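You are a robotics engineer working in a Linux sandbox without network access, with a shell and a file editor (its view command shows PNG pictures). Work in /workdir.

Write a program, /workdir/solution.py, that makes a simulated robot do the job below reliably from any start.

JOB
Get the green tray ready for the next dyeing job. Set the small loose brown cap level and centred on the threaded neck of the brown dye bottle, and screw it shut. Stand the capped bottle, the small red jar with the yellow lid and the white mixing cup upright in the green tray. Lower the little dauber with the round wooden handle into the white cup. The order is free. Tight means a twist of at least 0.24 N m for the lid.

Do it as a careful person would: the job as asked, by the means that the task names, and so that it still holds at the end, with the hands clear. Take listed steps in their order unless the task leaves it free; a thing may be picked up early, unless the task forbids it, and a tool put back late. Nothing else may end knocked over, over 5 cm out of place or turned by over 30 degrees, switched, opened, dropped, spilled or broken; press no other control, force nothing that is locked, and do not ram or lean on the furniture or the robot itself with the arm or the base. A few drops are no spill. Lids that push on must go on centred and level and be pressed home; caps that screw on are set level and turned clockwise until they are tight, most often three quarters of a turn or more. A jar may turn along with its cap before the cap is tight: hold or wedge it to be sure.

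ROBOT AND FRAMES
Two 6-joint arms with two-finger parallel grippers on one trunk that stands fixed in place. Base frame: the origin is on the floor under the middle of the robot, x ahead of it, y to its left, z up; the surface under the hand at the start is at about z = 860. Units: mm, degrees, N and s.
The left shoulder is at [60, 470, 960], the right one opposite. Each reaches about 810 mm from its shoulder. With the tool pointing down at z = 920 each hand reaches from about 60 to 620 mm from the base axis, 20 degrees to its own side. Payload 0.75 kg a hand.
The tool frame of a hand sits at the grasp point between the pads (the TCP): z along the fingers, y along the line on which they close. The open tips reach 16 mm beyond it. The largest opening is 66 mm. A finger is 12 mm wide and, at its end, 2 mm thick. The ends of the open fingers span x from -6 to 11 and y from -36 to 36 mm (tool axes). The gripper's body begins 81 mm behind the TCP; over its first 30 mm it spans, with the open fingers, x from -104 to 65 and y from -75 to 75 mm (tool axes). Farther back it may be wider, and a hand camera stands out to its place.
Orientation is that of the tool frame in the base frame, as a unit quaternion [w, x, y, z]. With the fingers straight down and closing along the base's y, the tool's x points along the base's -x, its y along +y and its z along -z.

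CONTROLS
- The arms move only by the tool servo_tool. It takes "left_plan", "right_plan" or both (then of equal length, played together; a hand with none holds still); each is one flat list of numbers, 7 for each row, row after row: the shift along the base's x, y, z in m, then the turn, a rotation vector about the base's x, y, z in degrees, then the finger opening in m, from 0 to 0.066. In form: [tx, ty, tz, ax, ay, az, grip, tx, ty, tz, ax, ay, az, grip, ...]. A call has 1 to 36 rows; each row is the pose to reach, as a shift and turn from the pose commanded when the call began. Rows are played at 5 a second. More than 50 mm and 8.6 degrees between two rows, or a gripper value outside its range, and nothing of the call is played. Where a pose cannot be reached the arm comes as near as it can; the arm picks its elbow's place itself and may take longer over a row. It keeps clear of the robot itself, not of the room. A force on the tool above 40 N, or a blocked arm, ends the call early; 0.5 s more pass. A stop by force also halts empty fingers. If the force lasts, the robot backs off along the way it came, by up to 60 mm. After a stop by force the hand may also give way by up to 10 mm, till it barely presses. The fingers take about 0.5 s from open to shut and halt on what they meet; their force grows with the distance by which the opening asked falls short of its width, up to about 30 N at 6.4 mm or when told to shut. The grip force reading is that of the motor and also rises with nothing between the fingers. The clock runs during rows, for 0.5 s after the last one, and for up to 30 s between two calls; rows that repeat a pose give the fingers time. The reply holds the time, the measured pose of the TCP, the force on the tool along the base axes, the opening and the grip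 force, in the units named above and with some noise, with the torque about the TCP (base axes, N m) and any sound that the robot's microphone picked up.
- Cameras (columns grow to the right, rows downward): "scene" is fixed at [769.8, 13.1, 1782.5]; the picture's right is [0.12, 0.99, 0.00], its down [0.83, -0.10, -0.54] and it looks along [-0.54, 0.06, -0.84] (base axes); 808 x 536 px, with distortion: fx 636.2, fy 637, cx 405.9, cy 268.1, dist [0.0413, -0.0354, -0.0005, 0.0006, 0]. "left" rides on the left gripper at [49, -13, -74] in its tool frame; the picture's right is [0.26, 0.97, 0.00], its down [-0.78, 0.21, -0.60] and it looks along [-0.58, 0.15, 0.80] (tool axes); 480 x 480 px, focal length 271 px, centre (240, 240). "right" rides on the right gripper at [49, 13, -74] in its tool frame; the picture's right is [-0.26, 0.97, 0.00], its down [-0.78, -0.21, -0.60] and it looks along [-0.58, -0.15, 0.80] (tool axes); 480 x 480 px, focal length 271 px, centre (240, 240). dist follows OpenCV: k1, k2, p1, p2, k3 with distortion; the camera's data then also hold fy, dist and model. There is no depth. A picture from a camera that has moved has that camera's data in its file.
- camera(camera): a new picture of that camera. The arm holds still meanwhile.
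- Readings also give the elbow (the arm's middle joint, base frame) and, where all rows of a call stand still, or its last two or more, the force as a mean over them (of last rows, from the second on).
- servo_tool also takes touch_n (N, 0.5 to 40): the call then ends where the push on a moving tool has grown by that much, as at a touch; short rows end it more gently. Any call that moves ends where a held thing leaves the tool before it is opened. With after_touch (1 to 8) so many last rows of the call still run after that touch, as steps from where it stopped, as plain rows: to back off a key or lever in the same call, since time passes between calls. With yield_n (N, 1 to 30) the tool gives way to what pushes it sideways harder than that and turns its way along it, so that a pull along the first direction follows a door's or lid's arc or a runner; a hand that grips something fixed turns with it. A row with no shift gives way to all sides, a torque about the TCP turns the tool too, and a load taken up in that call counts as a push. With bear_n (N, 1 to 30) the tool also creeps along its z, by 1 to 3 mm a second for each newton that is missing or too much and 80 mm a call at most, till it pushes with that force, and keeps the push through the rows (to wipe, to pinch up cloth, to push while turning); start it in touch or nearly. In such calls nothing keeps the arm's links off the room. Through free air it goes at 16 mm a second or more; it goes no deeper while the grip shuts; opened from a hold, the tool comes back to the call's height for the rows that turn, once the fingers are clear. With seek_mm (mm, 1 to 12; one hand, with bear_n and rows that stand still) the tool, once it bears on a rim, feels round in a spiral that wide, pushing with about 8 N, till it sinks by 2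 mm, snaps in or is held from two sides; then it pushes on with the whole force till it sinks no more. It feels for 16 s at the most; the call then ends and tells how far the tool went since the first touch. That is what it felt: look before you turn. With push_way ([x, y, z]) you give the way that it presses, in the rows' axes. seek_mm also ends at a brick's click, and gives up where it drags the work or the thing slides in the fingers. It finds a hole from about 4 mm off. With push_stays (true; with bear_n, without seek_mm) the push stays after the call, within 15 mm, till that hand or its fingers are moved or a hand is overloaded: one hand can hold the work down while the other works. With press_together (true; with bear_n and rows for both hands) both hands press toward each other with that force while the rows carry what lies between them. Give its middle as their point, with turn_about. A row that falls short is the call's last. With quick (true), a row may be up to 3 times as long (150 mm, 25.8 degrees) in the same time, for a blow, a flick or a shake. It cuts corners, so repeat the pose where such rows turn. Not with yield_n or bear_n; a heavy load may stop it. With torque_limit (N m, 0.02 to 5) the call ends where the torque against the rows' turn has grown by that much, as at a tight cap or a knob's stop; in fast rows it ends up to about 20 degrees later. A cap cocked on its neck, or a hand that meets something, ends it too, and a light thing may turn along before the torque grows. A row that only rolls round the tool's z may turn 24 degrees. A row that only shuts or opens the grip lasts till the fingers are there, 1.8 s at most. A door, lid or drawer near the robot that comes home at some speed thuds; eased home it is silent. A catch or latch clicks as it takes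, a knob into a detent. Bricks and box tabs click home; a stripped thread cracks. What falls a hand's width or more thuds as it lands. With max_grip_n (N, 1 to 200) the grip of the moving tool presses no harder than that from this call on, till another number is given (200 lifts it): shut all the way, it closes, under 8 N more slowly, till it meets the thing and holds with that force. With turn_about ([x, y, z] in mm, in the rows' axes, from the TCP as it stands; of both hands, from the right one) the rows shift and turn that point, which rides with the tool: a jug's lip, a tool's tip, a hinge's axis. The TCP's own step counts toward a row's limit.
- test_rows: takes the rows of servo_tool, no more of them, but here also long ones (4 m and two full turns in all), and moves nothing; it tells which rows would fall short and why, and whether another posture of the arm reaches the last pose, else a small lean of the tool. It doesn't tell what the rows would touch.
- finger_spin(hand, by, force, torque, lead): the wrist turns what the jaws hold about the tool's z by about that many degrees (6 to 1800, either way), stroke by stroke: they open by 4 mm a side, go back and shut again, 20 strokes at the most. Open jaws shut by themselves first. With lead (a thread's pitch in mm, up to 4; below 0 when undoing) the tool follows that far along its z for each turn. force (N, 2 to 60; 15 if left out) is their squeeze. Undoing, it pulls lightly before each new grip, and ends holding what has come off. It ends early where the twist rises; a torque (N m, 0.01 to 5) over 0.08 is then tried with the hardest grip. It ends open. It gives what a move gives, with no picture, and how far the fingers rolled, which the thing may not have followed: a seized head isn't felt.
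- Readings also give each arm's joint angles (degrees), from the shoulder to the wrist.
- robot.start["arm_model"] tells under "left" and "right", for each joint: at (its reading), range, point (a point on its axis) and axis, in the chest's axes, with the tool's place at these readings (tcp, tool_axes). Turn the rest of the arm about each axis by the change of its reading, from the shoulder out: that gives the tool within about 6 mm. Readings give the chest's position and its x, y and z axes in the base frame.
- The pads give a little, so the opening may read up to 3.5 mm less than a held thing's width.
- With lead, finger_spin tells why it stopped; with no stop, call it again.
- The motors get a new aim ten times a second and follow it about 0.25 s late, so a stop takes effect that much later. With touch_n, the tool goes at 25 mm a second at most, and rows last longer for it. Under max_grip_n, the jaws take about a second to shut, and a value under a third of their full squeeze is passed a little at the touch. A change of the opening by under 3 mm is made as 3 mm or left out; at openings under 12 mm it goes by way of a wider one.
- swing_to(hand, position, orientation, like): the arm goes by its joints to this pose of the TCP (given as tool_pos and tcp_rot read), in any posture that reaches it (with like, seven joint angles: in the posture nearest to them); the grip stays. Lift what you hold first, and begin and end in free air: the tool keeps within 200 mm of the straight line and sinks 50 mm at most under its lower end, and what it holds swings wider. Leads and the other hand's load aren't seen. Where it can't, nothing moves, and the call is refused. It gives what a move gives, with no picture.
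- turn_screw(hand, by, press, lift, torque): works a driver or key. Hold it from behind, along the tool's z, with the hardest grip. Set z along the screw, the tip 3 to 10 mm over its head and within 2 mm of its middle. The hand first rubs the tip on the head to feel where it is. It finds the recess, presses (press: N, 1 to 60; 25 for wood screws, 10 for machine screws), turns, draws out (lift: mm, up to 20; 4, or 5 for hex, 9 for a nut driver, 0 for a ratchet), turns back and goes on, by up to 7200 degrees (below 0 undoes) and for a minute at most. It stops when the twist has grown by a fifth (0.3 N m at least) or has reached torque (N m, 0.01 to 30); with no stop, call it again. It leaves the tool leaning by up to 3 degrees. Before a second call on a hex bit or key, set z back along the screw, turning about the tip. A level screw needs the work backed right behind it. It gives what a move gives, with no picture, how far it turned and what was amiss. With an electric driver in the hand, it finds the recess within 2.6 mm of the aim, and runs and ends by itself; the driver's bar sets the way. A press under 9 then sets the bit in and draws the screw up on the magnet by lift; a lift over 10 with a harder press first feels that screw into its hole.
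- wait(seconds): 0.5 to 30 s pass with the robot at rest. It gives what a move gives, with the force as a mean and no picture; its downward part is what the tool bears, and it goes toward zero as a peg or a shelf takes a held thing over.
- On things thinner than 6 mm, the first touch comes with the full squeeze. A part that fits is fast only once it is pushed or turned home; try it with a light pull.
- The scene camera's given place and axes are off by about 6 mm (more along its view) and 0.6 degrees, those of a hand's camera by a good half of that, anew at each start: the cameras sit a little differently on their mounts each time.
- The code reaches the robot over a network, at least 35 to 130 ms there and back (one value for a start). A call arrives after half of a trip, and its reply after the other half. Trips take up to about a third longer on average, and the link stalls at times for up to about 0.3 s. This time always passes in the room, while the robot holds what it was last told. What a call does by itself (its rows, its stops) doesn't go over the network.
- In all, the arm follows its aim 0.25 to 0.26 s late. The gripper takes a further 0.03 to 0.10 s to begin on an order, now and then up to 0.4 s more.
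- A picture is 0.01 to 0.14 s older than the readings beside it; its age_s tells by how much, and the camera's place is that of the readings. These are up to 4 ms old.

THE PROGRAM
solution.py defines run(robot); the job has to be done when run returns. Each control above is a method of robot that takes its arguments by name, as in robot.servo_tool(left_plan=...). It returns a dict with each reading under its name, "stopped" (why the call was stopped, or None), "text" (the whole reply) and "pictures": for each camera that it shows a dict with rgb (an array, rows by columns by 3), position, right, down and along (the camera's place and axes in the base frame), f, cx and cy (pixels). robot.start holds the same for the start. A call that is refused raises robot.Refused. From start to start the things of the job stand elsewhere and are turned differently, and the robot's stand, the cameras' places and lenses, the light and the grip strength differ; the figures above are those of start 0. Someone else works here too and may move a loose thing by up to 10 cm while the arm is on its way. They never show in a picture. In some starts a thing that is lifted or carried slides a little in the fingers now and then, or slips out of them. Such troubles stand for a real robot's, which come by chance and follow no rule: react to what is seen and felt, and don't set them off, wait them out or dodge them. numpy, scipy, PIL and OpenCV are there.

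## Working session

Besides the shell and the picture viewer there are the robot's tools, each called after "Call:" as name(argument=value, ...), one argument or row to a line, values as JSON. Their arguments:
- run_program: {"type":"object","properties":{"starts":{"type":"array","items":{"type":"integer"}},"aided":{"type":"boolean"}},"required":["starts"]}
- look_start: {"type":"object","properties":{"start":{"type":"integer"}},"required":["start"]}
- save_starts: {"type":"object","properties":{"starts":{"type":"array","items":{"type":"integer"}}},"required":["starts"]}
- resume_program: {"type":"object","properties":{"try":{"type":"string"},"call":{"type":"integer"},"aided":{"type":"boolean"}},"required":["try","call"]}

Start 0 reads:
time_s: 0.0
left_tool_pos: [300.1, 470.4, 1157.3]
left_tcp_rot: [-0.004, 0.001, 1.0, 0.0]
left_ft_force: [-0.3, -0.1, 0.4]
left_moment: [0.03, -0.04, 0.07]
left_width: 66.0
left_grasp_force: 0.0
left_joint angles: [-0.1, -19.3, 0.0, 90.9, 0.0, 108.9, -0.3]
left_elbow: [17.1, 469.9, 1263.1]
right_tool_pos: [291.0, -300.7, 1179.2]
right_tcp_rot: [-0.004, -0.002, 1.0, -0.003]
right_ft_force: [-0.6, 0.2, -0.5]
right_moment: [0.01, -0.03, -0.03]
right_width: 66.0
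right_grasp_force: 0.0
right_joint angles: [36.2, -9.3, 0.0, 77.1, 0.0, 112.7, 36.0]
right_elbow: [67.7, -464.0, 1265.9]
chest position: [-0.1, -0.0, 960.0]
chest axes: [[1.0, 0.0004, 0.0], [-0.0004, 1.0, 0.0], [0.0, 0.0, 1.0]]
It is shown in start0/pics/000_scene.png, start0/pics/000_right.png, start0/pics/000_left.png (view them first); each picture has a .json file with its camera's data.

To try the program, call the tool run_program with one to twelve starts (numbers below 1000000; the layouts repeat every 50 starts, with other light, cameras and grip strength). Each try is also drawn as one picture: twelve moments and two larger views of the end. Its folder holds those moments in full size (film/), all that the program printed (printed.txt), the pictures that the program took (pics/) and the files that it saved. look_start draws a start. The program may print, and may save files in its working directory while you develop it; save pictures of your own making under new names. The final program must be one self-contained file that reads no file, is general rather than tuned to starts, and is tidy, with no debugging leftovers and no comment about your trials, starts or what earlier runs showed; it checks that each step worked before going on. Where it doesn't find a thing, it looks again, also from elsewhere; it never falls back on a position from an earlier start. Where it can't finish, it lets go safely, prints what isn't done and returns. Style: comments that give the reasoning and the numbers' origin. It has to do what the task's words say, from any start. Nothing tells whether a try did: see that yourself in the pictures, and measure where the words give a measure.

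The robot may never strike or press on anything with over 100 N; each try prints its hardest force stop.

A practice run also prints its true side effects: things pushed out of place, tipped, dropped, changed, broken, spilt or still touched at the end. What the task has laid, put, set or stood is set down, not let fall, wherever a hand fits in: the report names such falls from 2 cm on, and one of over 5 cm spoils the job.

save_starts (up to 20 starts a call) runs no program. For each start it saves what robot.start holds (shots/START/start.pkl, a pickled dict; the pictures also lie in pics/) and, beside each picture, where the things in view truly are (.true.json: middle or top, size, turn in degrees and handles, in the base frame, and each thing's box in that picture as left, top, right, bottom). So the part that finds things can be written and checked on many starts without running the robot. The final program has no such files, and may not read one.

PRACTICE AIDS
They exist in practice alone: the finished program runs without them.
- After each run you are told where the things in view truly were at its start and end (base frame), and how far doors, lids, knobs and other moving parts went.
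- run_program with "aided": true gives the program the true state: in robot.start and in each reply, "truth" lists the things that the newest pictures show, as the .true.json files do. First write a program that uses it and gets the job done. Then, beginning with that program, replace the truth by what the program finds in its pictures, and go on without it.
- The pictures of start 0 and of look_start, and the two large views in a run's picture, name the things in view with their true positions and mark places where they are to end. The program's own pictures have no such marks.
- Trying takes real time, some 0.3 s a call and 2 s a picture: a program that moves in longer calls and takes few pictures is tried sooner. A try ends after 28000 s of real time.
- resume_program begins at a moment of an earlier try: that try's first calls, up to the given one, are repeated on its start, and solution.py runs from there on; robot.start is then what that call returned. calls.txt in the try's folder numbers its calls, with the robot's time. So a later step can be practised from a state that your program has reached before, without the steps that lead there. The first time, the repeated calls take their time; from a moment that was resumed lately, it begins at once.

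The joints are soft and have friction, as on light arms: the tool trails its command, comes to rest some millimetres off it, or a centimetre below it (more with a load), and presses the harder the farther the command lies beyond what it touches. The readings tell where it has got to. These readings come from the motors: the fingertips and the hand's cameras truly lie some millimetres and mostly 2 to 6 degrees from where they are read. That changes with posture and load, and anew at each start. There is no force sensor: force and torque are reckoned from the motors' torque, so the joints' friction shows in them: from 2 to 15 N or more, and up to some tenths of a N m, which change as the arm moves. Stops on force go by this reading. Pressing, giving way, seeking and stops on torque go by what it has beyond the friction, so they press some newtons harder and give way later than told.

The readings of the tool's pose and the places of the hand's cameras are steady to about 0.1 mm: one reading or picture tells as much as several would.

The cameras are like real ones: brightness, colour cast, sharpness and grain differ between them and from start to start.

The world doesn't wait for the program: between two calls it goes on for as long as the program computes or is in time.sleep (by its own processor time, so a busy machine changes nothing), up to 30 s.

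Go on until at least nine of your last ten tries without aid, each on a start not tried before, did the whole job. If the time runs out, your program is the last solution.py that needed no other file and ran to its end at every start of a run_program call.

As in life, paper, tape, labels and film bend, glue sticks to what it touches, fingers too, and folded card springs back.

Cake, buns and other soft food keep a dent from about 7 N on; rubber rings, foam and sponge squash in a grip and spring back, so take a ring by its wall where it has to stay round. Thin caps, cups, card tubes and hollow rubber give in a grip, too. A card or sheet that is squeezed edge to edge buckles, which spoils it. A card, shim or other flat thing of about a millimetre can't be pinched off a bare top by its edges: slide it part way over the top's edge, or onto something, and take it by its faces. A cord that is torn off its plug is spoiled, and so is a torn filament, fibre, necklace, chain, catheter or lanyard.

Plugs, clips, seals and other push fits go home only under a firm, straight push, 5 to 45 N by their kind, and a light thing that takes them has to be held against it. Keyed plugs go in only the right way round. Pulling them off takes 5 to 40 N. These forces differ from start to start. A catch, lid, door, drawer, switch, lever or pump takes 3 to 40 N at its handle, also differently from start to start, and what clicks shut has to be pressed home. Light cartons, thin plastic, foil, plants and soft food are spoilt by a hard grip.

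```bash
cd /workdir; ls -laR . | head -50; cat start0/pics/*.json; nproc; free -g; python3 -c "import cv2, scipy, numpy; print(cv2.__version__, scipy.__version__, numpy.__version__)"; pip list 2>/dev/null
```

```text
.:
total 16
drwxr-xr-x  4 agent agent 4096 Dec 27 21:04 .
drwxr-xr-x 22 root  root  4096 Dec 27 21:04 ..
drwxr-xr-x  2 agent agent 4096 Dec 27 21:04 pics
drwxr-xr-x  3 agent agent 4096 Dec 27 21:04 start0

./pics:
total 8
drwxr-xr-x 2 agent agent 4096 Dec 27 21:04 .
drwxr-xr-x 4 agent agent 4096 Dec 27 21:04 ..

./start0:
total 12
drwxr-xr-x 3 agent agent 4096 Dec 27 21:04 .
drwxr-xr-x 4 agent agent 4096 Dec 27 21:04 ..
drwxr-xr-x 2 agent agent 4096 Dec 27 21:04 pics

./start0/pics:
total 1232
drwxr-xr-x 2 agent agent   4096 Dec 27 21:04 .
drwxr-xr-x 3 agent agent   4096 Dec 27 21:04 ..
-rw-r--r-- 1 agent agent    196 Jan  1  1970 000_left.json
-rw-r--r-- 1 agent agent 363812 Jan  1  1970 000_left.png
-rw-r--r-- 1 agent agent    197 Jan  1  1970 000_right.json
-rw-r--r-- 1 agent agent 298864 Jan  1  1970 000_right.png
-rw-r--r-- 1 agent agent    272 Jan  1  1970 000_scene.json
-rw-r--r-- 1 agent agent 576244 Jan  1  1970 000_scene.png
{"position": [252.4, 458.0, 1232.3], "right": [-0.2529, 0.9675, 0.0015], "down": [0.7816, 0.2034, 0.5896], "along": [0.5702, 0.1503, -0.8077], "f": 271.2, "cx": 240.0, "cy": 240.0, "age_s": 0.042}{"position": [242.1, -288.4, 1253.7], "right": [0.2547, 0.967, -0.0065], "down": [0.7797, -0.2014, 0.5929], "along": [0.572, -0.1561, -0.8052], "f": 271.2, "cx": 240.0, "cy": 240.0, "age_s": 0.033}{"position": [769.8, 13.1, 1782.5], "right": [0.1185, 0.993, 0.0], "down": [0.8344, -0.0996, -0.5421], "along": [-0.5382, 0.0642, -0.8403], "f": 636.2, "cx": 405.9, "cy": 268.1, "fy": 637.0, "dist": [0.0413, -0.0354, -0.0005, 0.0006, 0], "model":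 "radial", "age_s": 0.094}2
               total        used        free      shared  buff/cache   available
Mem:               3           0           3           0           0           3
Swap:              0           0           0
4.12.0 1.16.1 2.3.5
```

View /workdir/start0/pics/000_scene.png

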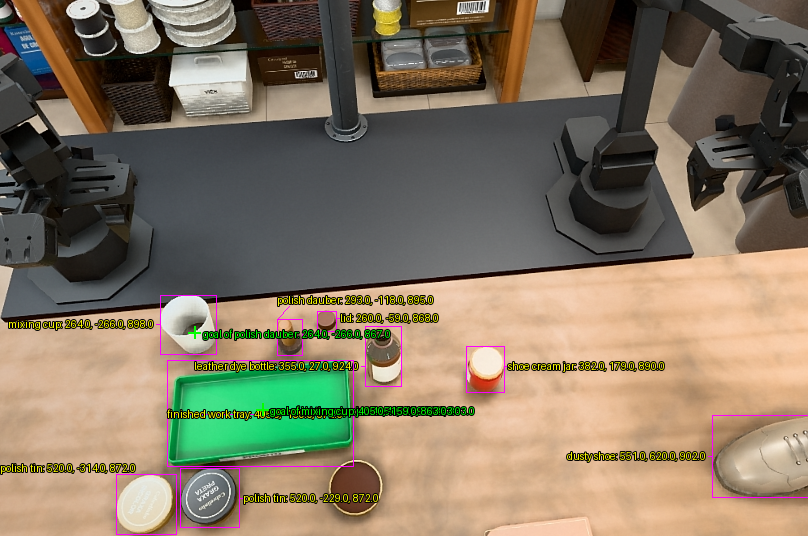

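View /workdir/start0/pics/000_right.png

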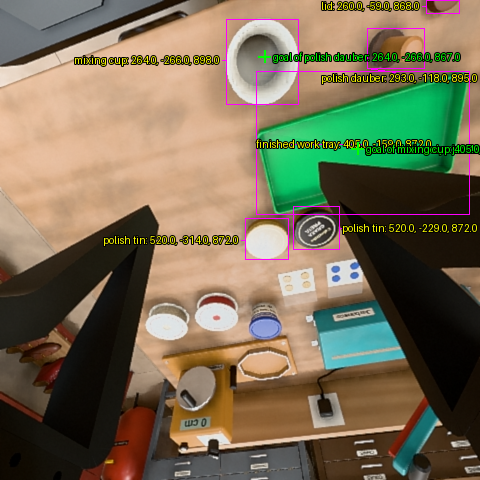

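View /workdir/start0/pics/000_left.png

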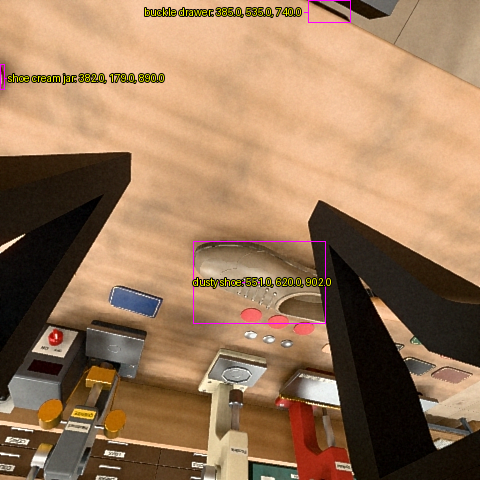

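Call:
save_starts(
  starts=[0,1,2,3,4,5,6,7,8,9,10,11,12,13,14,15,16,17,18,19],
)

```text
shots/0: start.pkl, pics/000_scene.true.json, pics/000_right.true.json, pics/000_left.true.json
shots/1: start.pkl, pics/000_scene.true.json, pics/000_right.true.json, pics/000_left.true.json
shots/2: start.pkl, pics/000_scene.true.json, pics/000_right.true.json, pics/000_left.true.json
shots/3: start.pkl, pics/000_scene.true.json, pics/000_right.true.json, pics/000_left.true.json
shots/4: start.pkl, pics/000_scene.true.json, pics/000_right.true.json, pics/000_left.true.json
shots/5: start.pkl, pics/000_scene.true.json, pics/000_right.true.json, pics/000_left.true.json
shots/6: start.pkl, pics/000_scene.true.json, pics/000_right.true.json, pics/000_left.true.json
shots/7: start.pkl, pics/000_scene.true.json, pics/000_right.true.json, pics/000_left.true.json
shots/8: start.pkl, pics/000_scene.true.json, pics/000_right.true.json, pics/000_left.true.json
shots/9: start.pkl, pics/000_scene.true.json, pics/000_right.true.json, pics/000_left.true.json
shots/10: start.pkl, pics/000_scene.true.json, pics/000_right.true.json, pics/000_left.true.json
shots/11: start.pkl, pics/000_scene.true.json, pics/000_right.true.json, pics/000_left.true.json
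shots/12: start.pkl, pics/000_scene.true.json, pics/000_right.true.json, pics/000_left.true.json
shots/13: start.pkl, pics/000_scene.true.json, pics/000_right.true.json, pics/000_left.true.json
shots/14: start.pkl, pics/000_scene.true.json, pics/000_right.true.json, pics/000_left.true.json
shots/15: start.pkl, pics/000_scene.true.json, pics/000_right.true.json, pics/000_left.true.json
shots/16: start.pkl, pics/000_scene.true.json, pics/000_right.true.json, pics/000_left.true.json
shots/17: start.pkl, pics/000_scene.true.json, pics/000_right.true.json, pics/000_left.true.json
shots/18: start.pkl, pics/000_scene.true.json, pics/000_right.true.json, pics/000_left.true.json
shots/19: start.pkl, pics/000_scene.true.json, pics/000_right.true.json, pics/000_left.true.json
```

```bash
cd /workdir; ls shots/0 shots/0/pics; cat shots/0/pics/000_scene.true.json; echo; python3 -c "
import pickle
d=pickle.load(open('shots/0/start.pkl','rb'))
for k,v in d.items():
    if k=='pictures':
        for c,p in v.items():
            print(c,{a:(b if a!='rgb' else b.shape) for a,b in p.items()})
    else: print(k,repr(v))
"
```

```text
shots/0:
pics
start.pkl

shots/0/pics:
000_left.json
000_left.png
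000_left.true.json
000_right.json
000_right.png
000_right.true.json
000_scene.json
000_scene.png
000_scene.true.json
{"time_s": 0.0, "things": [{"name": "leather dye bottle", "centre": [355.0, 27.0, 924.0], "size": [52.0, 52.0, 128.0], "yaw": -163.0, "tilt": 0, "foot_top_z": [860.0, 988.0], "box": [365, 326, 401, 386]}, {"name": "finished work tray", "top": [405.0, -159.0, 863.0], "size": [244.0, 114.0], "yaw": 90.0}, {"name": "shoe cream jar", "centre": [382.0, 179.0, 890.0], "size": [52.0, 49.0, 60.0], "yaw": -92.0, "tilt": 0, "foot_top_z": [860.0, 920.0], "box": [466, 346, 504, 392]}, {"name": "mixing cup", "centre": [264.0, -266.0, 898.0], "size": [72.0, 70.0, 75.0], "yaw": 52.0, "tilt": 0, "foot_top_z": [860.0, 935.0], "box": [160, 295, 216, 354]}, {"name": "polish dauber", "centre": [293.0, -118.0, 895.0], "size": [38.0, 38.0, 70.0], "yaw": -147.0, "tilt": 0, "foot_top_z": [860.0, 930.0], "box": [277, 319, 302, 355]}, {"name": "finished work tray", "centre": [405.0, -159.0, 872.0], "size": [260.0, 130.0, 25.0], "yaw": 90.0, "tilt": 0, "foot_top_z": [860.0, 885.0], "box": [167, 360, 353, 466]}, {"name": "polish tin", "centre": [520.0, -314.0, 872.0], "size": [74.0, 74.0, 24.0], "yaw": -25.0, "tilt": 0, "foot_top_z": [860.0, 884.0], "box": [116, 474, 176, 534]}, {"name": "polish tin", "centre": [520.0, -229.0, 872.0], "size": [74.0, 74.0, 24.0], "yaw": -61.0, "tilt": 0, "foot_top_z": [860.0, 884.0], "box": [180, 468, 239, 527]}, {"name": "lid", "centre": [260.0, -59.0, 868.0], "size": [30.0, 30.0, 16.0], "yaw": 90.0, "tilt": 0, "foot_top_z": [860.0, 876.0], "box": [317, 311, 336, 331]}, {"name": "dusty shoe", "centre": [551.0, 620.0, 902.0], "size": [280.0, 95.0, 84.0], "yaw": -86.0, "tilt": 0, "foot_top_z": [860.0, 944.0], "box": [712, 415, 816, 497]}, {"name": "buckle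 drawer", "centre": [385.0, 535.0, 740.0], "handles": [[184.0, 534.0, 743.0]], "moves": "slides", "axis": [-1.0, 0.0, 0.0], "now": 0.0, "shut_open": [0.0, 336.0]}]}
stopped None
text 'time_s: 0.0\nleft_tool_pos: [300.1, 470.4, 1157.3]\nleft_tcp_rot: [-0.004, 0.001, 1.0, 0.0]\nleft_ft_force: [-0.3, -0.1, 0.4]\nleft_moment: [0.03, -0.04, 0.07]\nleft_width: 66.0\nleft_grasp_force: 0.0\nleft_joint angles: [-0.1, -19.3, 0.0, 90.9, 0.0, 108.9, -0.3]\nleft_elbow: [17.1, 469.9, 1263.1]\nright_tool_pos: [291.0, -300.7, 1179.2]\nright_tcp_rot: [-0.004, -0.002, 1.0, -0.003]\nright_ft_force: [-0.6, 0.2, -0.5]\nright_moment: [0.01, -0.03, -0.03]\nright_width: 66.0\nright_grasp_force: 0.0\nright_joint angles: [36.2, -9.3, 0.0, 77.1, 0.0, 112.7, 36.0]\nright_elbow: [67.7, -464.0, 1265.9]\nchest position: [-0.1, -0.0, 960.0]\nchest axes: [[1.0, 0.0004, 0.0], [-0.0004, 1.0, 0.0], [0.0, 0.0, 1.0]]'
time_s 0.0
left_tool_pos [300.1, 470.4, 1157.3]
left_tcp_rot [-0.004, 0.001, 1.0, 0.0]
left_ft_force [-0.3, -0.1, 0.4]
left_moment [0.03, -0.04, 0.07]
left_width 66.0
left_grasp_force 0.0
left_joint angles [-0.1, -19.3, 0.0, 90.9, 0.0, 108.9, -0.3]
left_elbow [17.1, 469.9, 1263.1]
right_tool_pos [291.0, -300.7, 1179.2]
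right_tcp_rot [-0.004, -0.002, 1.0, -0.003]
right_ft_force [-0.6, 0.2, -0.5]
right_moment [0.01, -0.03, -0.03]
right_width 66.0
right_grasp_force 0.0
right_joint angles [36.2, -9.3, 0.0, 77.1, 0.0, 112.7, 36.0]
right_elbow [67.7, -464.0, 1265.9]
chest position [-0.1, -0.0, 960.0]
chest axes [[1.0, 0.0004, 0.0], [-0.0004, 1.0, 0.0], [0.0, 0.0, 1.0]]
scene {'position': array([ 769.8,   13.1, 1782.5]), 'right': array([0.1185, 0.993 , 0.    ]), 'down': array([ 0.8344, -0.0996, -0.5421]), 'along': array([-0.5382,  0.0642, -0.8403]), 'f': 636.2, 'cx': 405.9, 'cy': 268.1, 'fy': 637.0, 'dist': array([ 0.0413, -0.0354, -0.0005,  0.0006,  0.    ]), 'model': 'radial', 'age_s': 0.094, 'rgb': (536, 808, 3)}
right {'position': array([ 242.1, -288.4, 1253.7]), 'right': array([ 0.2547,  0.967 , -0.0065]), 'down': array([ 0.7797, -0.2014,  0.5929]), 'along': array([ 0.572 , -0.1561, -0.8052]), 'f': 271.2, 'cx': 240.0, 'cy': 240.0, 'age_s': 0.033, 'rgb': (480, 480, 3)}
left {'position': array([ 252.4,  458. , 1232.3]), 'right': array([-0.2529,  0.9675,  0.0015]), 'down': array([0.7816, 0.2034, 0.5896]), 'along': array([ 0.5702,  0.1503, -0.8077]), 'f': 271.2, 'cx': 240.0, 'cy': 240.0, 'age_s': 0.042, 'rgb': (480, 480, 3)}
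arm_model {'left': {'at': [-0.11, -19.26, 0.0, 90.95, 0.03, 108.86, -0.27], 'range': [[-175.0, 175.0], [-104.0, 70.0], [0.0, 0.0], [2.0, 178.0], [-175.0, 175.0], [-105.0, 126.0], [-175.0, 175.0]], 'point': [[60.0, 470.0, -48.0], [60.0, 470.0, 0.0], [60.0, 470.0, 0.0], [17.3, 469.9, 302.9], [207.2, 470.3, 365.7], [302.1, 470.5, 397.1], [301.1, 470.4, 292.4]], 'axis': [[0.0, 0.0, -1.0], [-0.0019, 1.0, 0.0], [0.0, 0.0, 0.0], [-0.0019, 1.0, 0.0], [-0.9494, -0.0018, -0.3142], [-0.0017, 1.0, -0.0006], [0.0096, 0.0006, 1.0]], 'slides': [False, False, False, False, False, False, False], 'tcp': [300.3, 470.3, 197.4], 'tool_axes': [[-1.0, 0.0021, 0.0088], [0.0021, 1.0, -0.0006], [-0.0088, -0.0006, -1.0]]}, 'right': {'at': [36.19, -9.34, 0.0, 77.13, 0.01, 112.71, 36.01], 'range': [[-175.0, 175.0], [-104.0, 70.0], [0.0, 0.0], [2.0, 178.0], [-175.0, 175.0], [-105.0, 126.0], [-175.0, 175.0]], 'point': [[60.0, -470.0, -48.1], [60.0, -470.0, 0.0], [60.0, -470.0, 0.0], [68.1, -464.1, 305.7], [217.5, -354.7, 381.3], [292.3, -300.1, 419.1], [291.5, -300.6, 314.4]], 'axis': [[0.0, 0.0, 1.0], [-0.5905, 0.8071, 0.0], [0.0, 0.0, 0.0], [-0.5905, 0.8071, 0.0], [0.7471, 0.5466, 0.3781], [-0.5905, 0.807, 0.0002], [-0.0071, -0.0049, -1.0]], 'slides': [False, False, False, False, False, False, False], 'tcp': [290.9, -301.1, 219.4], 'tool_axes': [[-1.0, -0.0024, 0.0063], [-0.0024, 1.0, -0.0049], [-0.0063, -0.0049, -1.0]]}}
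```

View /workdir/shots/0/pics/000_scene.png

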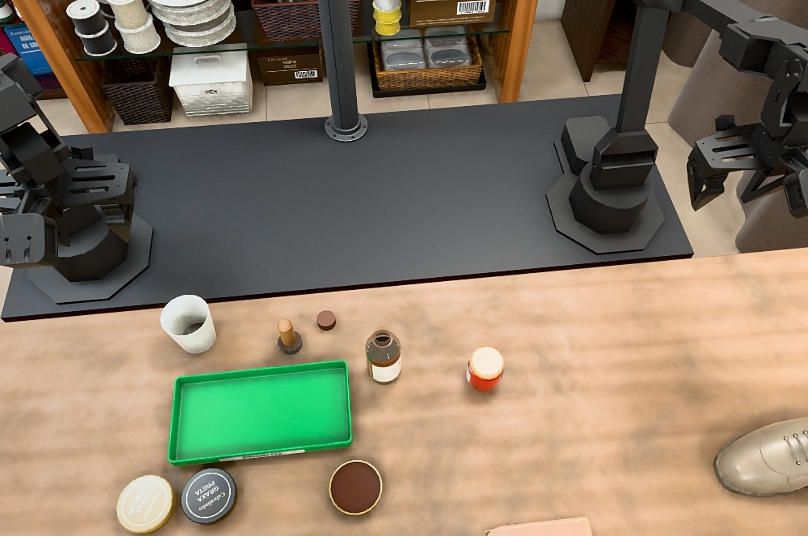

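```bash
cd /workdir; mkdir -p dev; cat > dev/summ.py <<'E'
import json,glob,pickle,sys
import numpy as np
for s in sorted(int(p.split('/')[-1]) for p in glob.glob('shots/*')):
    t=json.load(open(f'shots/{s}/pics/000_scene.true.json'))['things']
    d=pickle.load(open(f'shots/{s}/start.pkl','rb'))
    print('==',s,d['pictures']['scene']['position'],d['pictures']['scene']['along'],d['pictures']['scene']['f'],d['left_tool_pos'],d['right_tool_pos'],d['chest position'])
    for x in t:
        if 'centre' in x and 'size' in x: print('   ',x['name'],x['centre'],x['size'],x['yaw'],x['foot_top_z'])
E
python3 dev/summ.py; python3 -c "
from PIL import Image
for k in range(0,20,6):
    W=Image.new('RGB',(808*2,536*3))
    for i in range(6):
        if k+i<20: W.paste(Image.open(f'shots/{k+i}/pics/000_scene.png'),((i%2)*808,(i//2)*536))
    W.save(f'dev/m{k}.png')
"
```

```text
== 0 [ 769.8   13.1 1782.5] [-0.5382  0.0642 -0.8403] 636.2 [300.1, 470.4, 1157.3] [291.0, -300.7, 1179.2] [-0.1, -0.0, 960.0]
    leather dye bottle [355.0, 27.0, 924.0] [52.0, 52.0, 128.0] -163.0 [860.0, 988.0]
    shoe cream jar [382.0, 179.0, 890.0] [52.0, 49.0, 60.0] -92.0 [860.0, 920.0]
    mixing cup [264.0, -266.0, 898.0] [72.0, 70.0, 75.0] 52.0 [860.0, 935.0]
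    polish dauber [293.0, -118.0, 895.0] [38.0, 38.0, 70.0] -147.0 [860.0, 930.0]
    finished work tray [405.0, -159.0, 872.0] [260.0, 130.0, 25.0] 90.0 [860.0, 885.0]
    polish tin [520.0, -314.0, 872.0] [74.0, 74.0, 24.0] -25.0 [860.0, 884.0]
    polish tin [520.0, -229.0, 872.0] [74.0, 74.0, 24.0] -61.0 [860.0, 884.0]
    lid [260.0, -59.0, 868.0] [30.0, 30.0, 16.0] 90.0 [860.0, 876.0]
    dusty shoe [551.0, 620.0, 902.0] [280.0, 95.0, 84.0] -86.0 [860.0, 944.0]
== 1 [ 786.2 -366.3 1670.9] [-0.5399  0.4017 -0.7397] 542.5 [300.7, 470.3, 1158.1] [296.1, -296.4, 1179.7] [0.0, -0.1, 959.9]
    leather dye bottle [264.0, 148.0, 924.0] [52.0, 52.0, 128.0] -73.0 [860.0, 988.0]
    shoe cream jar [507.0, 176.0, 890.0] [52.0, 49.0, 60.0] -56.0 [860.0, 920.0]
    mixing cup [281.0, -352.0, 898.0] [72.0, 70.0, 75.0] -135.0 [860.0, 935.0]
    polish dauber [244.0, -115.0, 895.0] [38.0, 38.0, 70.0] 128.0 [860.0, 930.0]
    finished work tray [405.0, -152.0, 872.0] [260.0, 130.0, 25.0] 90.0 [860.0, 885.0]
    polish tin [520.0, -307.0, 872.0] [74.0, 74.0, 24.0] -25.0 [860.0, 884.0]
    polish tin [520.0, -222.0, 872.0] [74.0, 74.0, 24.0] -61.0 [860.0, 884.0]
    lid [260.0, -52.0, 868.0] [30.0, 30.0, 16.0] 90.0 [860.0, 876.0]
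    dusty shoe [551.0, 620.0, 902.0] [280.0, 95.0, 84.0] -86.0 [860.0, 944.0]
== 2 [ 781.7  -19.8 1645.8] [-0.6117 -0.0499 -0.7895] 553.5 [287.1, 47.6, 1121.1] [282.3, -214.0, 1122.9] [0.0, -0.1, 960.0]
    leather dye bottle [349.0, 99.0, 924.0] [52.0, 52.0, 128.0] -65.0 [860.0, 988.0]
    shoe cream jar [517.0, 77.0, 890.0] [52.0, 49.0, 60.0] 58.0 [860.0, 920.0]
    mixing cup [270.0, -202.0, 898.0] [72.0, 70.0, 75.0] 75.0 [860.0, 935.0]
    polish dauber [259.0, -113.0, 895.0] [38.0, 38.0, 70.0] -55.0 [860.0, 930.0]
    lid [260.0, -43.0, 868.0] [30.0, 30.0, 16.0] 90.0 [860.0, 876.0]
    finished work tray [405.0, -143.0, 872.0] [260.0, 130.0, 25.0] 90.0 [860.0, 885.0]
    polish tin [520.0, -213.0, 872.0] [74.0, 74.0, 24.0] -61.0 [860.0, 884.0]
    open polish tin [530.0, -13.0, 867.0] [74.0, 70.0, 14.0] -90.0 [860.0, 874.0]
    polish tin [520.0, -298.0, 872.0] [74.0, 74.0, 24.0] -25.0 [860.0, 884.0]
== 3 [ 992.4 -264.3 1976.4] [-0.5256  0.2776 -0.8042] 712.6 [270.0, 107.1, 1121.0] [272.8, -99.1, 1120.8] [0.0, 0.0, 960.2]
    leather dye bottle [438.0, 264.0, 924.0] [52.0, 52.0, 128.0] -4.0 [860.0, 988.0]
    shoe cream jar [559.0, 311.0, 890.0] [52.0, 49.0, 60.0] 92.0 [860.0, 920.0]
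    mixing cup [286.0, -217.0, 898.0] [72.0, 70.0, 75.0] -12.0 [860.0, 935.0]
    polish dauber [288.0, -23.0, 895.0] [38.0, 38.0, 70.0] 105.0 [860.0, 930.0]
    lid [310.0, 36.0, 868.0] [30.0, 30.0, 16.0] 90.0 [860.0, 876.0]
    finished work tray [455.0, -64.0, 872.0] [260.0, 130.0, 25.0] 90.0 [860.0, 885.0]
    polish tin [570.0, -134.0, 872.0] [74.0, 74.0, 24.0] -61.0 [860.0, 884.0]
    open polish tin [580.0, 66.0, 867.0] [74.0, 70.0, 14.0] -90.0 [860.0, 874.0]
    polish tin [570.0, -219.0, 872.0] [74.0, 74.0, 24.0] -25.0 [860.0, 884.0]
== 4 [-384.4 -280.  1622.1] [ 0.7308  0.2417 -0.6383] 712.6 [397.1, 470.6, 1117.7] [333.7, -321.7, 1122.9] [0.1, -0.1, 959.9]
    leather dye bottle [288.0, 0.0, 924.0] [52.0, 52.0, 128.0] 17.0 [860.0, 988.0]
    shoe cream jar [451.0, 31.0, 890.0] [52.0, 49.0, 60.0] 169.0 [860.0, 920.0]
    mixing cup [276.0, -271.0, 898.0] [72.0, 70.0, 75.0] 40.0 [860.0, 935.0]
    polish dauber [232.0, -170.0, 895.0] [38.0, 38.0, 70.0] -173.0 [860.0, 930.0]
    finished work tray [405.0, -179.0, 872.0] [260.0, 130.0, 25.0] 90.0 [860.0, 885.0]
    polish tin [520.0, -334.0, 872.0] [74.0, 74.0, 24.0] -25.0 [860.0, 884.0]
    dusty shoe [551.0, 620.0, 902.0] [280.0, 95.0, 84.0] -86.0 [860.0, 944.0]
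    polish tin [520.0, -249.0, 872.0] [74.0, 74.0, 24.0] -61.0 [860.0, 884.0]
    lid [260.0, -79.0, 868.0] [30.0, 30.0, 16.0] 90.0 [860.0, 876.0]
    open polish tin [530.0, -49.0, 867.0] [74.0, 70.0, 14.0] -90.0 [860.0, 874.0]
    button pack [670.0, -299.0, 863.0] [70.0, 100.0, 6.0] -91.0 [860.0, 866.0]
    stiffened felt disc [685.0, 636.0, 861.0] [46.0, 46.0, 3.0] -90.0 [860.0, 863.0]
    card holder [730.0, 400.0, 862.0] [100.0, 66.0, 5.0] -95.0 [860.0, 865.0]
== 5 [ 615.7  582.7 1550.1] [-0.3531 -0.6177 -0.7027] 652.5 [257.1, 134.6, 1121.5] [266.9, -113.5, 1143.5] [0.0, 0.0, 960.0]
    leather dye bottle [364.0, 177.0, 924.0] [52.0, 52.0, 128.0] -110.0 [860.0, 988.0]
    shoe cream jar [444.0, 291.0, 890.0] [52.0, 49.0, 60.0] -3.0 [860.0, 920.0]
    mixing cup [350.0, -210.0, 898.0] [72.0, 70.0, 75.0] -146.0 [860.0, 935.0]
    polish dauber [340.0, 3.0, 895.0] [38.0, 38.0, 70.0] 29.0 [860.0, 930.0]
    lid [360.0, 63.0, 868.0] [30.0, 30.0, 16.0] 90.0 [860.0, 876.0]
    finished work tray [505.0, -37.0, 872.0] [260.0, 130.0, 25.0] 90.0 [860.0, 885.0]
    polish tin [620.0, -107.0, 872.0] [74.0, 74.0, 24.0] -61.0 [860.0, 884.0]
== 6 [-286.9 -535.5 1496.6] [ 0.6358  0.5705 -0.5199] 712.6 [300.3, 469.9, 1168.2] [293.8, -298.8, 1170.5] [-0.0, -0.0, 960.0]
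    leather dye bottle [413.0, -13.0, 924.0] [52.0, 52.0, 128.0] -97.0 [860.0, 988.0]
    shoe cream jar [417.0, 145.0, 890.0] [52.0, 49.0, 60.0] -25.0 [860.0, 920.0]
    mixing cup [275.0, -259.0, 898.0] [72.0, 70.0, 75.0] 101.0 [860.0, 935.0]
    polish dauber [294.0, -182.0, 895.0] [38.0, 38.0, 70.0] 9.0 [860.0, 930.0]
    finished work tray [405.0, -184.0, 872.0] [260.0, 130.0, 25.0] 90.0 [860.0, 885.0]
    lid [260.0, -84.0, 868.0] [30.0, 30.0, 16.0] 90.0 [860.0, 876.0]
    polish tin [520.0, -339.0, 872.0] [74.0, 74.0, 24.0] -25.0 [860.0, 884.0]
    polish tin [520.0, -254.0, 872.0] [74.0, 74.0, 24.0] -61.0 [860.0, 884.0]
    dusty shoe [551.0, 570.0, 902.0] [280.0, 95.0, 84.0] -86.0 [860.0, 944.0]
== 7 [ 474.   438.5 1692. ] [-0.2534 -0.4696 -0.8457] 680.3 [282.0, 70.5, 1121.2] [261.0, -125.9, 1121.2] [-0.1, -0.1, 960.2]
    leather dye bottle [310.0, 148.0, 924.0] [52.0, 52.0, 128.0] 47.0 [860.0, 988.0]
    shoe cream jar [370.0, 237.0, 890.0] [52.0, 49.0, 60.0] 139.0 [860.0, 920.0]
    mixing cup [429.0, -241.0, 898.0] [72.0, 70.0, 75.0] -67.0 [860.0, 935.0]
    polish dauber [300.0, -25.0, 895.0] [38.0, 38.0, 70.0] -98.0 [860.0, 930.0]
    lid [310.0, 52.0, 868.0] [30.0, 30.0, 16.0] 90.0 [860.0, 876.0]
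    finished work tray [455.0, -48.0, 872.0] [260.0, 130.0, 25.0] 90.0 [860.0, 885.0]
    open polish tin [580.0, 82.0, 867.0] [74.0, 70.0, 14.0] -90.0 [860.0, 874.0]
    polish tin [570.0, -118.0, 872.0] [74.0, 74.0, 24.0] -61.0 [860.0, 884.0]
    polish tin [570.0, -203.0, 872.0] [74.0, 74.0, 24.0] -25.0 [860.0, 884.0]
== 8 [-115.2 -314.7 1806.5] [ 0.4844  0.3039 -0.8204] 712.6 [396.8, 470.8, 1118.1] [372.6, -343.9, 1122.9] [-0.1, -0.1, 960.0]
    leather dye bottle [421.0, 54.0, 924.0] [52.0, 52.0, 128.0] -75.0 [860.0, 988.0]
    shoe cream jar [549.0, 86.0, 890.0] [52.0, 49.0, 60.0] -165.0 [860.0, 920.0]
    mixing cup [304.0, -330.0, 898.0] [72.0, 70.0, 75.0] 150.0 [860.0, 935.0]
    polish dauber [303.0, -234.0, 895.0] [38.0, 38.0, 70.0] -5.0 [860.0, 930.0]
    finished work tray [455.0, -261.0, 872.0] [260.0, 130.0, 25.0] 90.0 [860.0, 885.0]
    lid [310.0, -161.0, 868.0] [30.0, 30.0, 16.0] 90.0 [860.0, 876.0]
    polish tin [570.0, -331.0, 872.0] [74.0, 74.0, 24.0] -61.0 [860.0, 884.0]
    dusty shoe [601.0, 570.0, 902.0] [280.0, 95.0, 84.0] -86.0 [860.0, 944.0]
    polish tin [570.0, -416.0, 872.0] [74.0, 74.0, 24.0] -25.0 [860.0, 884.0]
    open polish tin [580.0, -131.0, 867.0] [74.0, 70.0, 14.0] -90.0 [860.0, 874.0]
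    button pack [720.0, -381.0, 863.0] [70.0, 100.0, 6.0] -91.0 [860.0, 866.0]
    button pack [720.0, -286.0, 863.0] [70.0, 100.0, 6.0] -92.0 [860.0, 866.0]
    stiffened felt disc [735.0, 586.0, 861.0] [46.0, 46.0, 3.0] -90.0 [860.0, 863.0]
== 9 [ 795.3  555.3 1539.6] [-0.6553 -0.5534 -0.5141] 702.1 [300.5, 470.2, 1157.9] [236.5, -345.4, 1194.7] [0.0, 0.0, 960.1]
    leather dye bottle [346.0, -21.0, 924.0] [52.0, 52.0, 128.0] -147.0 [860.0, 988.0]
    shoe cream jar [344.0, 73.0, 890.0] [52.0, 49.0, 60.0] 163.0 [860.0, 920.0]
    mixing cup [238.0, -404.0, 898.0] [72.0, 70.0, 75.0] -39.0 [860.0, 935.0]
    polish dauber [218.0, -274.0, 895.0] [38.0, 38.0, 70.0] 11.0 [860.0, 930.0]
    finished work tray [405.0, -226.0, 872.0] [260.0, 130.0, 25.0] 90.0 [860.0, 885.0]
    lid [260.0, -126.0, 868.0] [30.0, 30.0, 16.0] 90.0 [860.0, 876.0]
    dusty shoe [551.0, 620.0, 902.0] [280.0, 95.0, 84.0] -86.0 [860.0, 944.0]
    polish tin [520.0, -381.0, 872.0] [74.0, 74.0, 24.0] -25.0 [860.0, 884.0]
    polish tin [520.0, -296.0, 872.0] [74.0, 74.0, 24.0] -61.0 [860.0, 884.0]
== 10 [ 693.3 -329.8 1743.8] [-0.375   0.406  -0.8334] 505.9 [277.1, 85.7, 1120.8] [289.2, -205.1, 1122.5] [0.1, 0.0, 960.0]
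    leather dye bottle [283.0, 152.0, 924.0] [52.0, 52.0, 128.0] -98.0 [860.0, 988.0]
    shoe cream jar [538.0, 269.0, 890.0] [52.0, 49.0, 60.0] 64.0 [860.0, 920.0]
    mixing cup [385.0, -308.0, 898.0] [72.0, 70.0, 75.0] 157.0 [860.0, 935.0]
    polish dauber [321.0, -62.0, 895.0] [38.0, 38.0, 70.0] 146.0 [860.0, 930.0]
    lid [310.0, 9.0, 868.0] [30.0, 30.0, 16.0] 90.0 [860.0, 876.0]
    finished work tray [455.0, -91.0, 872.0] [260.0, 130.0, 25.0] 90.0 [860.0, 885.0]
    polish tin [570.0, -161.0, 872.0] [74.0, 74.0, 24.0] -61.0 [860.0, 884.0]
    polish tin [570.0, -246.0, 872.0] [74.0, 74.0, 24.0] -25.0 [860.0, 884.0]
    open polish tin [580.0, 39.0, 867.0] [74.0, 70.0, 14.0] -90.0 [860.0, 874.0]
== 11 [ 879.3  423.9 1680.4] [-0.5408 -0.5199 -0.6613] 712.6 [396.9, 470.0, 1118.8] [324.9, -428.5, 1123.1] [0.1, -0.1, 960.0]
    leather dye bottle [334.0, -63.0, 924.0] [52.0, 52.0, 128.0] 23.0 [860.0, 988.0]
    shoe cream jar [579.0, -13.0, 890.0] [52.0, 49.0, 60.0] -45.0 [860.0, 920.0]
    mixing cup [410.0, -428.0, 898.0] [72.0, 70.0, 75.0] -180.0 [860.0, 935.0]
    polish dauber [241.0, -207.0, 895.0] [38.0, 38.0, 70.0] 145.0 [860.0, 930.0]
    dusty shoe [551.0, 570.0, 902.0] [280.0, 95.0, 84.0] -86.0 [860.0, 944.0]
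    polish tin [520.0, -399.0, 872.0] [74.0, 74.0, 24.0] -25.0 [860.0, 884.0]
    finished work tray [405.0, -244.0, 872.0] [260.0, 130.0, 25.0] 90.0 [860.0, 885.0]
    polish tin [520.0, -314.0, 872.0] [74.0, 74.0, 24.0] -61.0 [860.0, 884.0]
    lid [260.0, -144.0, 868.0] [30.0, 30.0, 16.0] 90.0 [860.0, 876.0]
    stiffened felt disc [685.0, 586.0, 861.0] [46.0, 46.0, 3.0] -90.0 [860.0, 863.0]
    stiffened felt disc [685.0, 648.0, 861.0] [46.0, 46.0, 3.0] -90.0 [860.0, 863.0]
    button pack [670.0, -364.0, 863.0] [70.0, 100.0, 6.0] -91.0 [860.0, 866.0]
    card holder [730.0, 350.0, 862.0] [100.0, 66.0, 5.0] -95.0 [860.0, 865.0]
    ribbon reel [680.0, -544.0, 875.0] [90.0, 88.0, 30.0] -90.0 [860.0, 890.0]
== 12 [ 793.4  230.4 1604. ] [-0.5863 -0.2803 -0.76  ] 558.2 [279.5, 79.7, 1121.5] [308.4, -174.3, 1122.0] [-0.1, -0.1, 960.0]
    leather dye bottle [456.0, 174.0, 924.0] [52.0, 52.0, 128.0] 95.0 [860.0, 988.0]
    shoe cream jar [553.0, 118.0, 890.0] [52.0, 49.0, 60.0] -129.0 [860.0, 920.0]
    mixing cup [316.0, -301.0, 898.0] [72.0, 70.0, 75.0] 128.0 [860.0, 935.0]
    polish dauber [338.0, -141.0, 895.0] [38.0, 38.0, 70.0] -104.0 [860.0, 930.0]
    lid [310.0, -19.0, 868.0] [30.0, 30.0, 16.0] 90.0 [860.0, 876.0]
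    finished work tray [455.0, -119.0, 872.0] [260.0, 130.0, 25.0] 90.0 [860.0, 885.0]
    polish tin [570.0, -189.0, 872.0] [74.0, 74.0, 24.0] -61.0 [860.0, 884.0]
    polish tin [570.0, -274.0, 872.0] [74.0, 74.0, 24.0] -25.0 [860.0, 884.0]
    open polish tin [580.0, 11.0, 867.0] [74.0, 70.0, 14.0] -90.0 [860.0, 874.0]
== 13 [ 641.3 -566.6 1428.8] [-0.46    0.6632 -0.5904] 648.6 [269.3, 108.9, 1120.9] [308.5, -175.0, 1121.9] [0.1, 0.1, 960.2]
    leather dye bottle [265.0, 151.0, 924.0] [52.0, 52.0, 128.0] -108.0 [860.0, 988.0]
    shoe cream jar [357.0, 224.0, 890.0] [52.0, 49.0, 60.0] 52.0 [860.0, 920.0]
    mixing cup [254.0, -187.0, 898.0] [72.0, 70.0, 75.0] 87.0 [860.0, 935.0]
    polish dauber [300.0, -58.0, 895.0] [38.0, 38.0, 70.0] -101.0 [860.0, 930.0]
    lid [260.0, 30.0, 868.0] [30.0, 30.0, 16.0] 90.0 [860.0, 876.0]
    finished work tray [405.0, -70.0, 872.0] [260.0, 130.0, 25.0] 90.0 [860.0, 885.0]
    polish tin [520.0, -140.0, 872.0] [74.0, 74.0, 24.0] -61.0 [860.0, 884.0]
    polish tin [520.0, -225.0, 872.0] [74.0, 74.0, 24.0] -25.0 [860.0, 884.0]
    open polish tin [530.0, 60.0, 867.0] [74.0, 70.0, 14.0] -90.0 [860.0, 874.0]
    button pack [670.0, -190.0, 863.0] [70.0, 100.0, 6.0] -91.0 [860.0, 866.0]
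    button pack [670.0, -95.0, 863.0] [70.0, 100.0, 6.0] -92.0 [860.0, 866.0]
== 14 [  348.1 -1314.2  1850.4] [-0.0448  0.8511 -0.5231] 712.6 [257.6, 134.2, 1122.6] [314.6, -163.5, 1121.5] [-0.1, 0.0, 960.0]
    leather dye bottle [395.0, 198.0, 924.0] [52.0, 52.0, 128.0] 104.0 [860.0, 988.0]
    shoe cream jar [552.0, 336.0, 890.0] [52.0, 49.0, 60.0] 141.0 [860.0, 920.0]
    mixing cup [357.0, -218.0, 898.0] [72.0, 70.0, 75.0] 1.0 [860.0, 935.0]
    polish dauber [289.0, -99.0, 895.0] [38.0, 38.0, 70.0] 92.0 [860.0, 930.0]
    lid [310.0, 72.0, 868.0] [30.0, 30.0, 16.0] 90.0 [860.0, 876.0]
    finished work tray [455.0, -28.0, 872.0] [260.0, 130.0, 25.0] 90.0 [860.0, 885.0]
    polish tin [570.0, -183.0, 872.0] [74.0, 74.0, 24.0] -25.0 [860.0, 884.0]
    polish tin [570.0, -98.0, 872.0] [74.0, 74.0, 24.0] -61.0 [860.0, 884.0]
    open polish tin [580.0, 102.0, 867.0] [74.0, 70.0, 14.0] -90.0 [860.0, 874.0]
== 15 [ 833.3 -501.6 1482. ] [-0.5884  0.5822 -0.5611] 608.7 [283.3, 63.3, 1121.0] [286.3, -208.5, 1123.0] [-0.0, -0.0, 959.9]
    leather dye bottle [292.0, 204.0, 924.0] [52.0, 52.0, 128.0] -150.0 [860.0, 988.0]
    shoe cream jar [515.0, 268.0, 890.0] [52.0, 49.0, 60.0] -70.0 [860.0, 920.0]
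    mixing cup [288.0, -306.0, 898.0] [72.0, 70.0, 75.0] -14.0 [860.0, 935.0]
    polish dauber [256.0, -89.0, 895.0] [38.0, 38.0, 70.0] 25.0 [860.0, 930.0]
    lid [260.0, 6.0, 868.0] [30.0, 30.0, 16.0] 90.0 [860.0, 876.0]
    finished work tray [405.0, -94.0, 872.0] [260.0, 130.0, 25.0] 90.0 [860.0, 885.0]
    polish tin [520.0, -164.0, 872.0] [74.0, 74.0, 24.0] -61.0 [860.0, 884.0]
    polish tin [520.0, -249.0, 872.0] [74.0, 74.0, 24.0] -25.0 [860.0, 884.0]
    open polish tin [530.0, 36.0, 867.0] [74.0, 70.0, 14.0] -90.0 [860.0, 874.0]
== 16 [1035.4  275.3 1552.2] [-0.8056 -0.2527 -0.5359] 584.1 [300.2, 470.6, 1158.1] [258.2, -329.4, 1201.3] [0.0, 0.0, 960.1]
    leather dye bottle [299.0, -16.0, 924.0] [52.0, 52.0, 128.0] 173.0 [860.0, 988.0]
    shoe cream jar [459.0, -31.0, 890.0] [52.0, 49.0, 60.0] 107.0 [860.0, 920.0]
    mixing cup [355.0, -481.0, 898.0] [72.0, 70.0, 75.0] 0.0 [860.0, 935.0]
    polish dauber [253.0, -281.0, 895.0] [38.0, 38.0, 70.0] -72.0 [860.0, 930.0]
    lid [260.0, -169.0, 868.0] [30.0, 30.0, 16.0] 90.0 [860.0, 876.0]
    finished work tray [405.0, -269.0, 872.0] [260.0, 130.0, 25.0] 90.0 [860.0, 885.0]
    dusty shoe [551.0, 570.0, 902.0] [280.0, 95.0, 84.0] -86.0 [860.0, 944.0]
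    polish tin [520.0, -339.0, 872.0] [74.0, 74.0, 24.0] -61.0 [860.0, 884.0]
    polish tin [520.0, -424.0, 872.0] [74.0, 74.0, 24.0] -25.0 [860.0, 884.0]
== 17 [ 742.5  541.1 1624.2] [-0.4548 -0.4714 -0.7556] 513.6 [295.3, 196.8, 1122.2] [281.1, -72.8, 1121.3] [0.0, 0.1, 959.9]
    leather dye bottle [379.0, 241.0, 924.0] [52.0, 52.0, 128.0] -92.0 [860.0, 988.0]
    shoe cream jar [600.0, 343.0, 890.0] [52.0, 49.0, 60.0] -90.0 [860.0, 920.0]
    mixing cup [357.0, -148.0, 898.0] [72.0, 70.0, 75.0] -76.0 [860.0, 935.0]
    polish dauber [302.0, 25.0, 895.0] [38.0, 38.0, 70.0] 80.0 [860.0, 930.0]
    lid [287.0, 150.0, 868.0] [30.0, 30.0, 16.0] 90.0 [860.0, 876.0]
    finished work tray [432.0, 50.0, 872.0] [260.0, 130.0, 25.0] 90.0 [860.0, 885.0]
    polish tin [547.0, -105.0, 872.0] [74.0, 74.0, 24.0] -25.0 [860.0, 884.0]
    polish tin [547.0, -20.0, 872.0] [74.0, 74.0, 24.0] -61.0 [860.0, 884.0]
    open polish tin [557.0, 180.0, 867.0] [74.0, 70.0, 14.0] -90.0 [860.0, 874.0]
== 18 [1122.7  144.4 2000.8] [-0.6611 -0.0882 -0.7451] 712.6 [396.4, 469.8, 1118.0] [329.0, -342.9, 1122.7] [0.2, 0.0, 960.1]
    leather dye bottle [352.0, 30.0, 924.0] [52.0, 52.0, 128.0] -42.0 [860.0, 988.0]
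    shoe cream jar [448.0, 16.0, 890.0] [52.0, 49.0, 60.0] 113.0 [860.0, 920.0]
    mixing cup [306.0, -435.0, 898.0] [72.0, 70.0, 75.0] -167.0 [860.0, 935.0]
    polish dauber [294.0, -192.0, 895.0] [38.0, 38.0, 70.0] 137.0 [860.0, 930.0]
    finished work tray [405.0, -218.0, 872.0] [260.0, 130.0, 25.0] 90.0 [860.0, 885.0]
    polish tin [520.0, -373.0, 872.0] [74.0, 74.0, 24.0] -25.0 [860.0, 884.0]
    dusty shoe [551.0, 620.0, 902.0] [280.0, 95.0, 84.0] -86.0 [860.0, 944.0]
    polish tin [520.0, -288.0, 872.0] [74.0, 74.0, 24.0] -61.0 [860.0, 884.0]
    lid [260.0, -118.0, 868.0] [30.0, 30.0, 16.0] 90.0 [860.0, 876.0]
    open polish tin [530.0, -88.0, 867.0] [74.0, 70.0, 14.0] -90.0 [860.0, 874.0]
    stiffened felt disc [685.0, 636.0, 861.0] [46.0, 46.0, 3.0] -90.0 [860.0, 863.0]
    button pack [670.0, -338.0, 863.0] [70.0, 100.0, 6.0] -91.0 [860.0, 866.0]
    card holder [730.0, 400.0, 862.0] [100.0, 66.0, 5.0] -95.0 [860.0, 865.0]
    button pack [670.0, -243.0, 863.0] [70.0, 100.0, 6.0] -92.0 [860.0, 866.0]
    faded bag flap [650.0, 210.0, 862.0] [150.0, 100.0, 4.0] -90.0 [860.0, 864.0]
== 19 [1023.7  118.2 1596. ] [-0.8007 -0.0917 -0.592 ] 561.6 [396.5, 470.8, 1118.3] [313.2, -375.5, 1123.2] [-0.2, -0.1, 959.9]
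    leather dye bottle [438.0, 25.0, 924.0] [52.0, 52.0, 128.0] 76.0 [860.0, 988.0]
    shoe cream jar [379.0, 177.0, 890.0] [52.0, 49.0, 60.0] 127.0 [860.0, 920.0]
    mixing cup [361.0, -431.0, 898.0] [72.0, 70.0, 75.0] -63.0 [860.0, 935.0]
    polish dauber [249.0, -169.0, 895.0] [38.0, 38.0, 70.0] -30.0 [860.0, 930.0]
    dusty shoe [551.0, 620.0, 902.0] [280.0, 95.0, 84.0] -86.0 [860.0, 944.0]
    finished work tray [405.0, -208.0, 872.0] [260.0, 130.0, 25.0] 90.0 [860.0, 885.0]
    polish tin [520.0, -363.0, 872.0] [74.0, 74.0, 24.0] -25.0 [860.0, 884.0]
    polish tin [520.0, -278.0, 872.0] [74.0, 74.0, 24.0] -61.0 [860.0, 884.0]
    lid [260.0, -108.0, 868.0] [30.0, 30.0, 16.0] 90.0 [860.0, 876.0]
    stiffened felt disc [685.0, 636.0, 861.0] [46.0, 46.0, 3.0] -90.0 [860.0, 863.0]
    card holder [730.0, 400.0, 862.0] [100.0, 66.0, 5.0] -95.0 [860.0, 865.0]
    button pack [670.0, -328.0, 863.0] [70.0, 100.0, 6.0] -91.0 [860.0, 866.0]
    faded bag flap [650.0, 210.0, 862.0] [150.0, 100.0, 4.0] -90.0 [860.0, 864.0]
    open polish tin [530.0, -78.0, 867.0] [74.0, 70.0, 14.0] -90.0 [860.0, 874.0]
    stiffened felt disc [685.0, 698.0, 861.0] [46.0, 46.0, 3.0] -90.0 [860.0, 863.0]
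```

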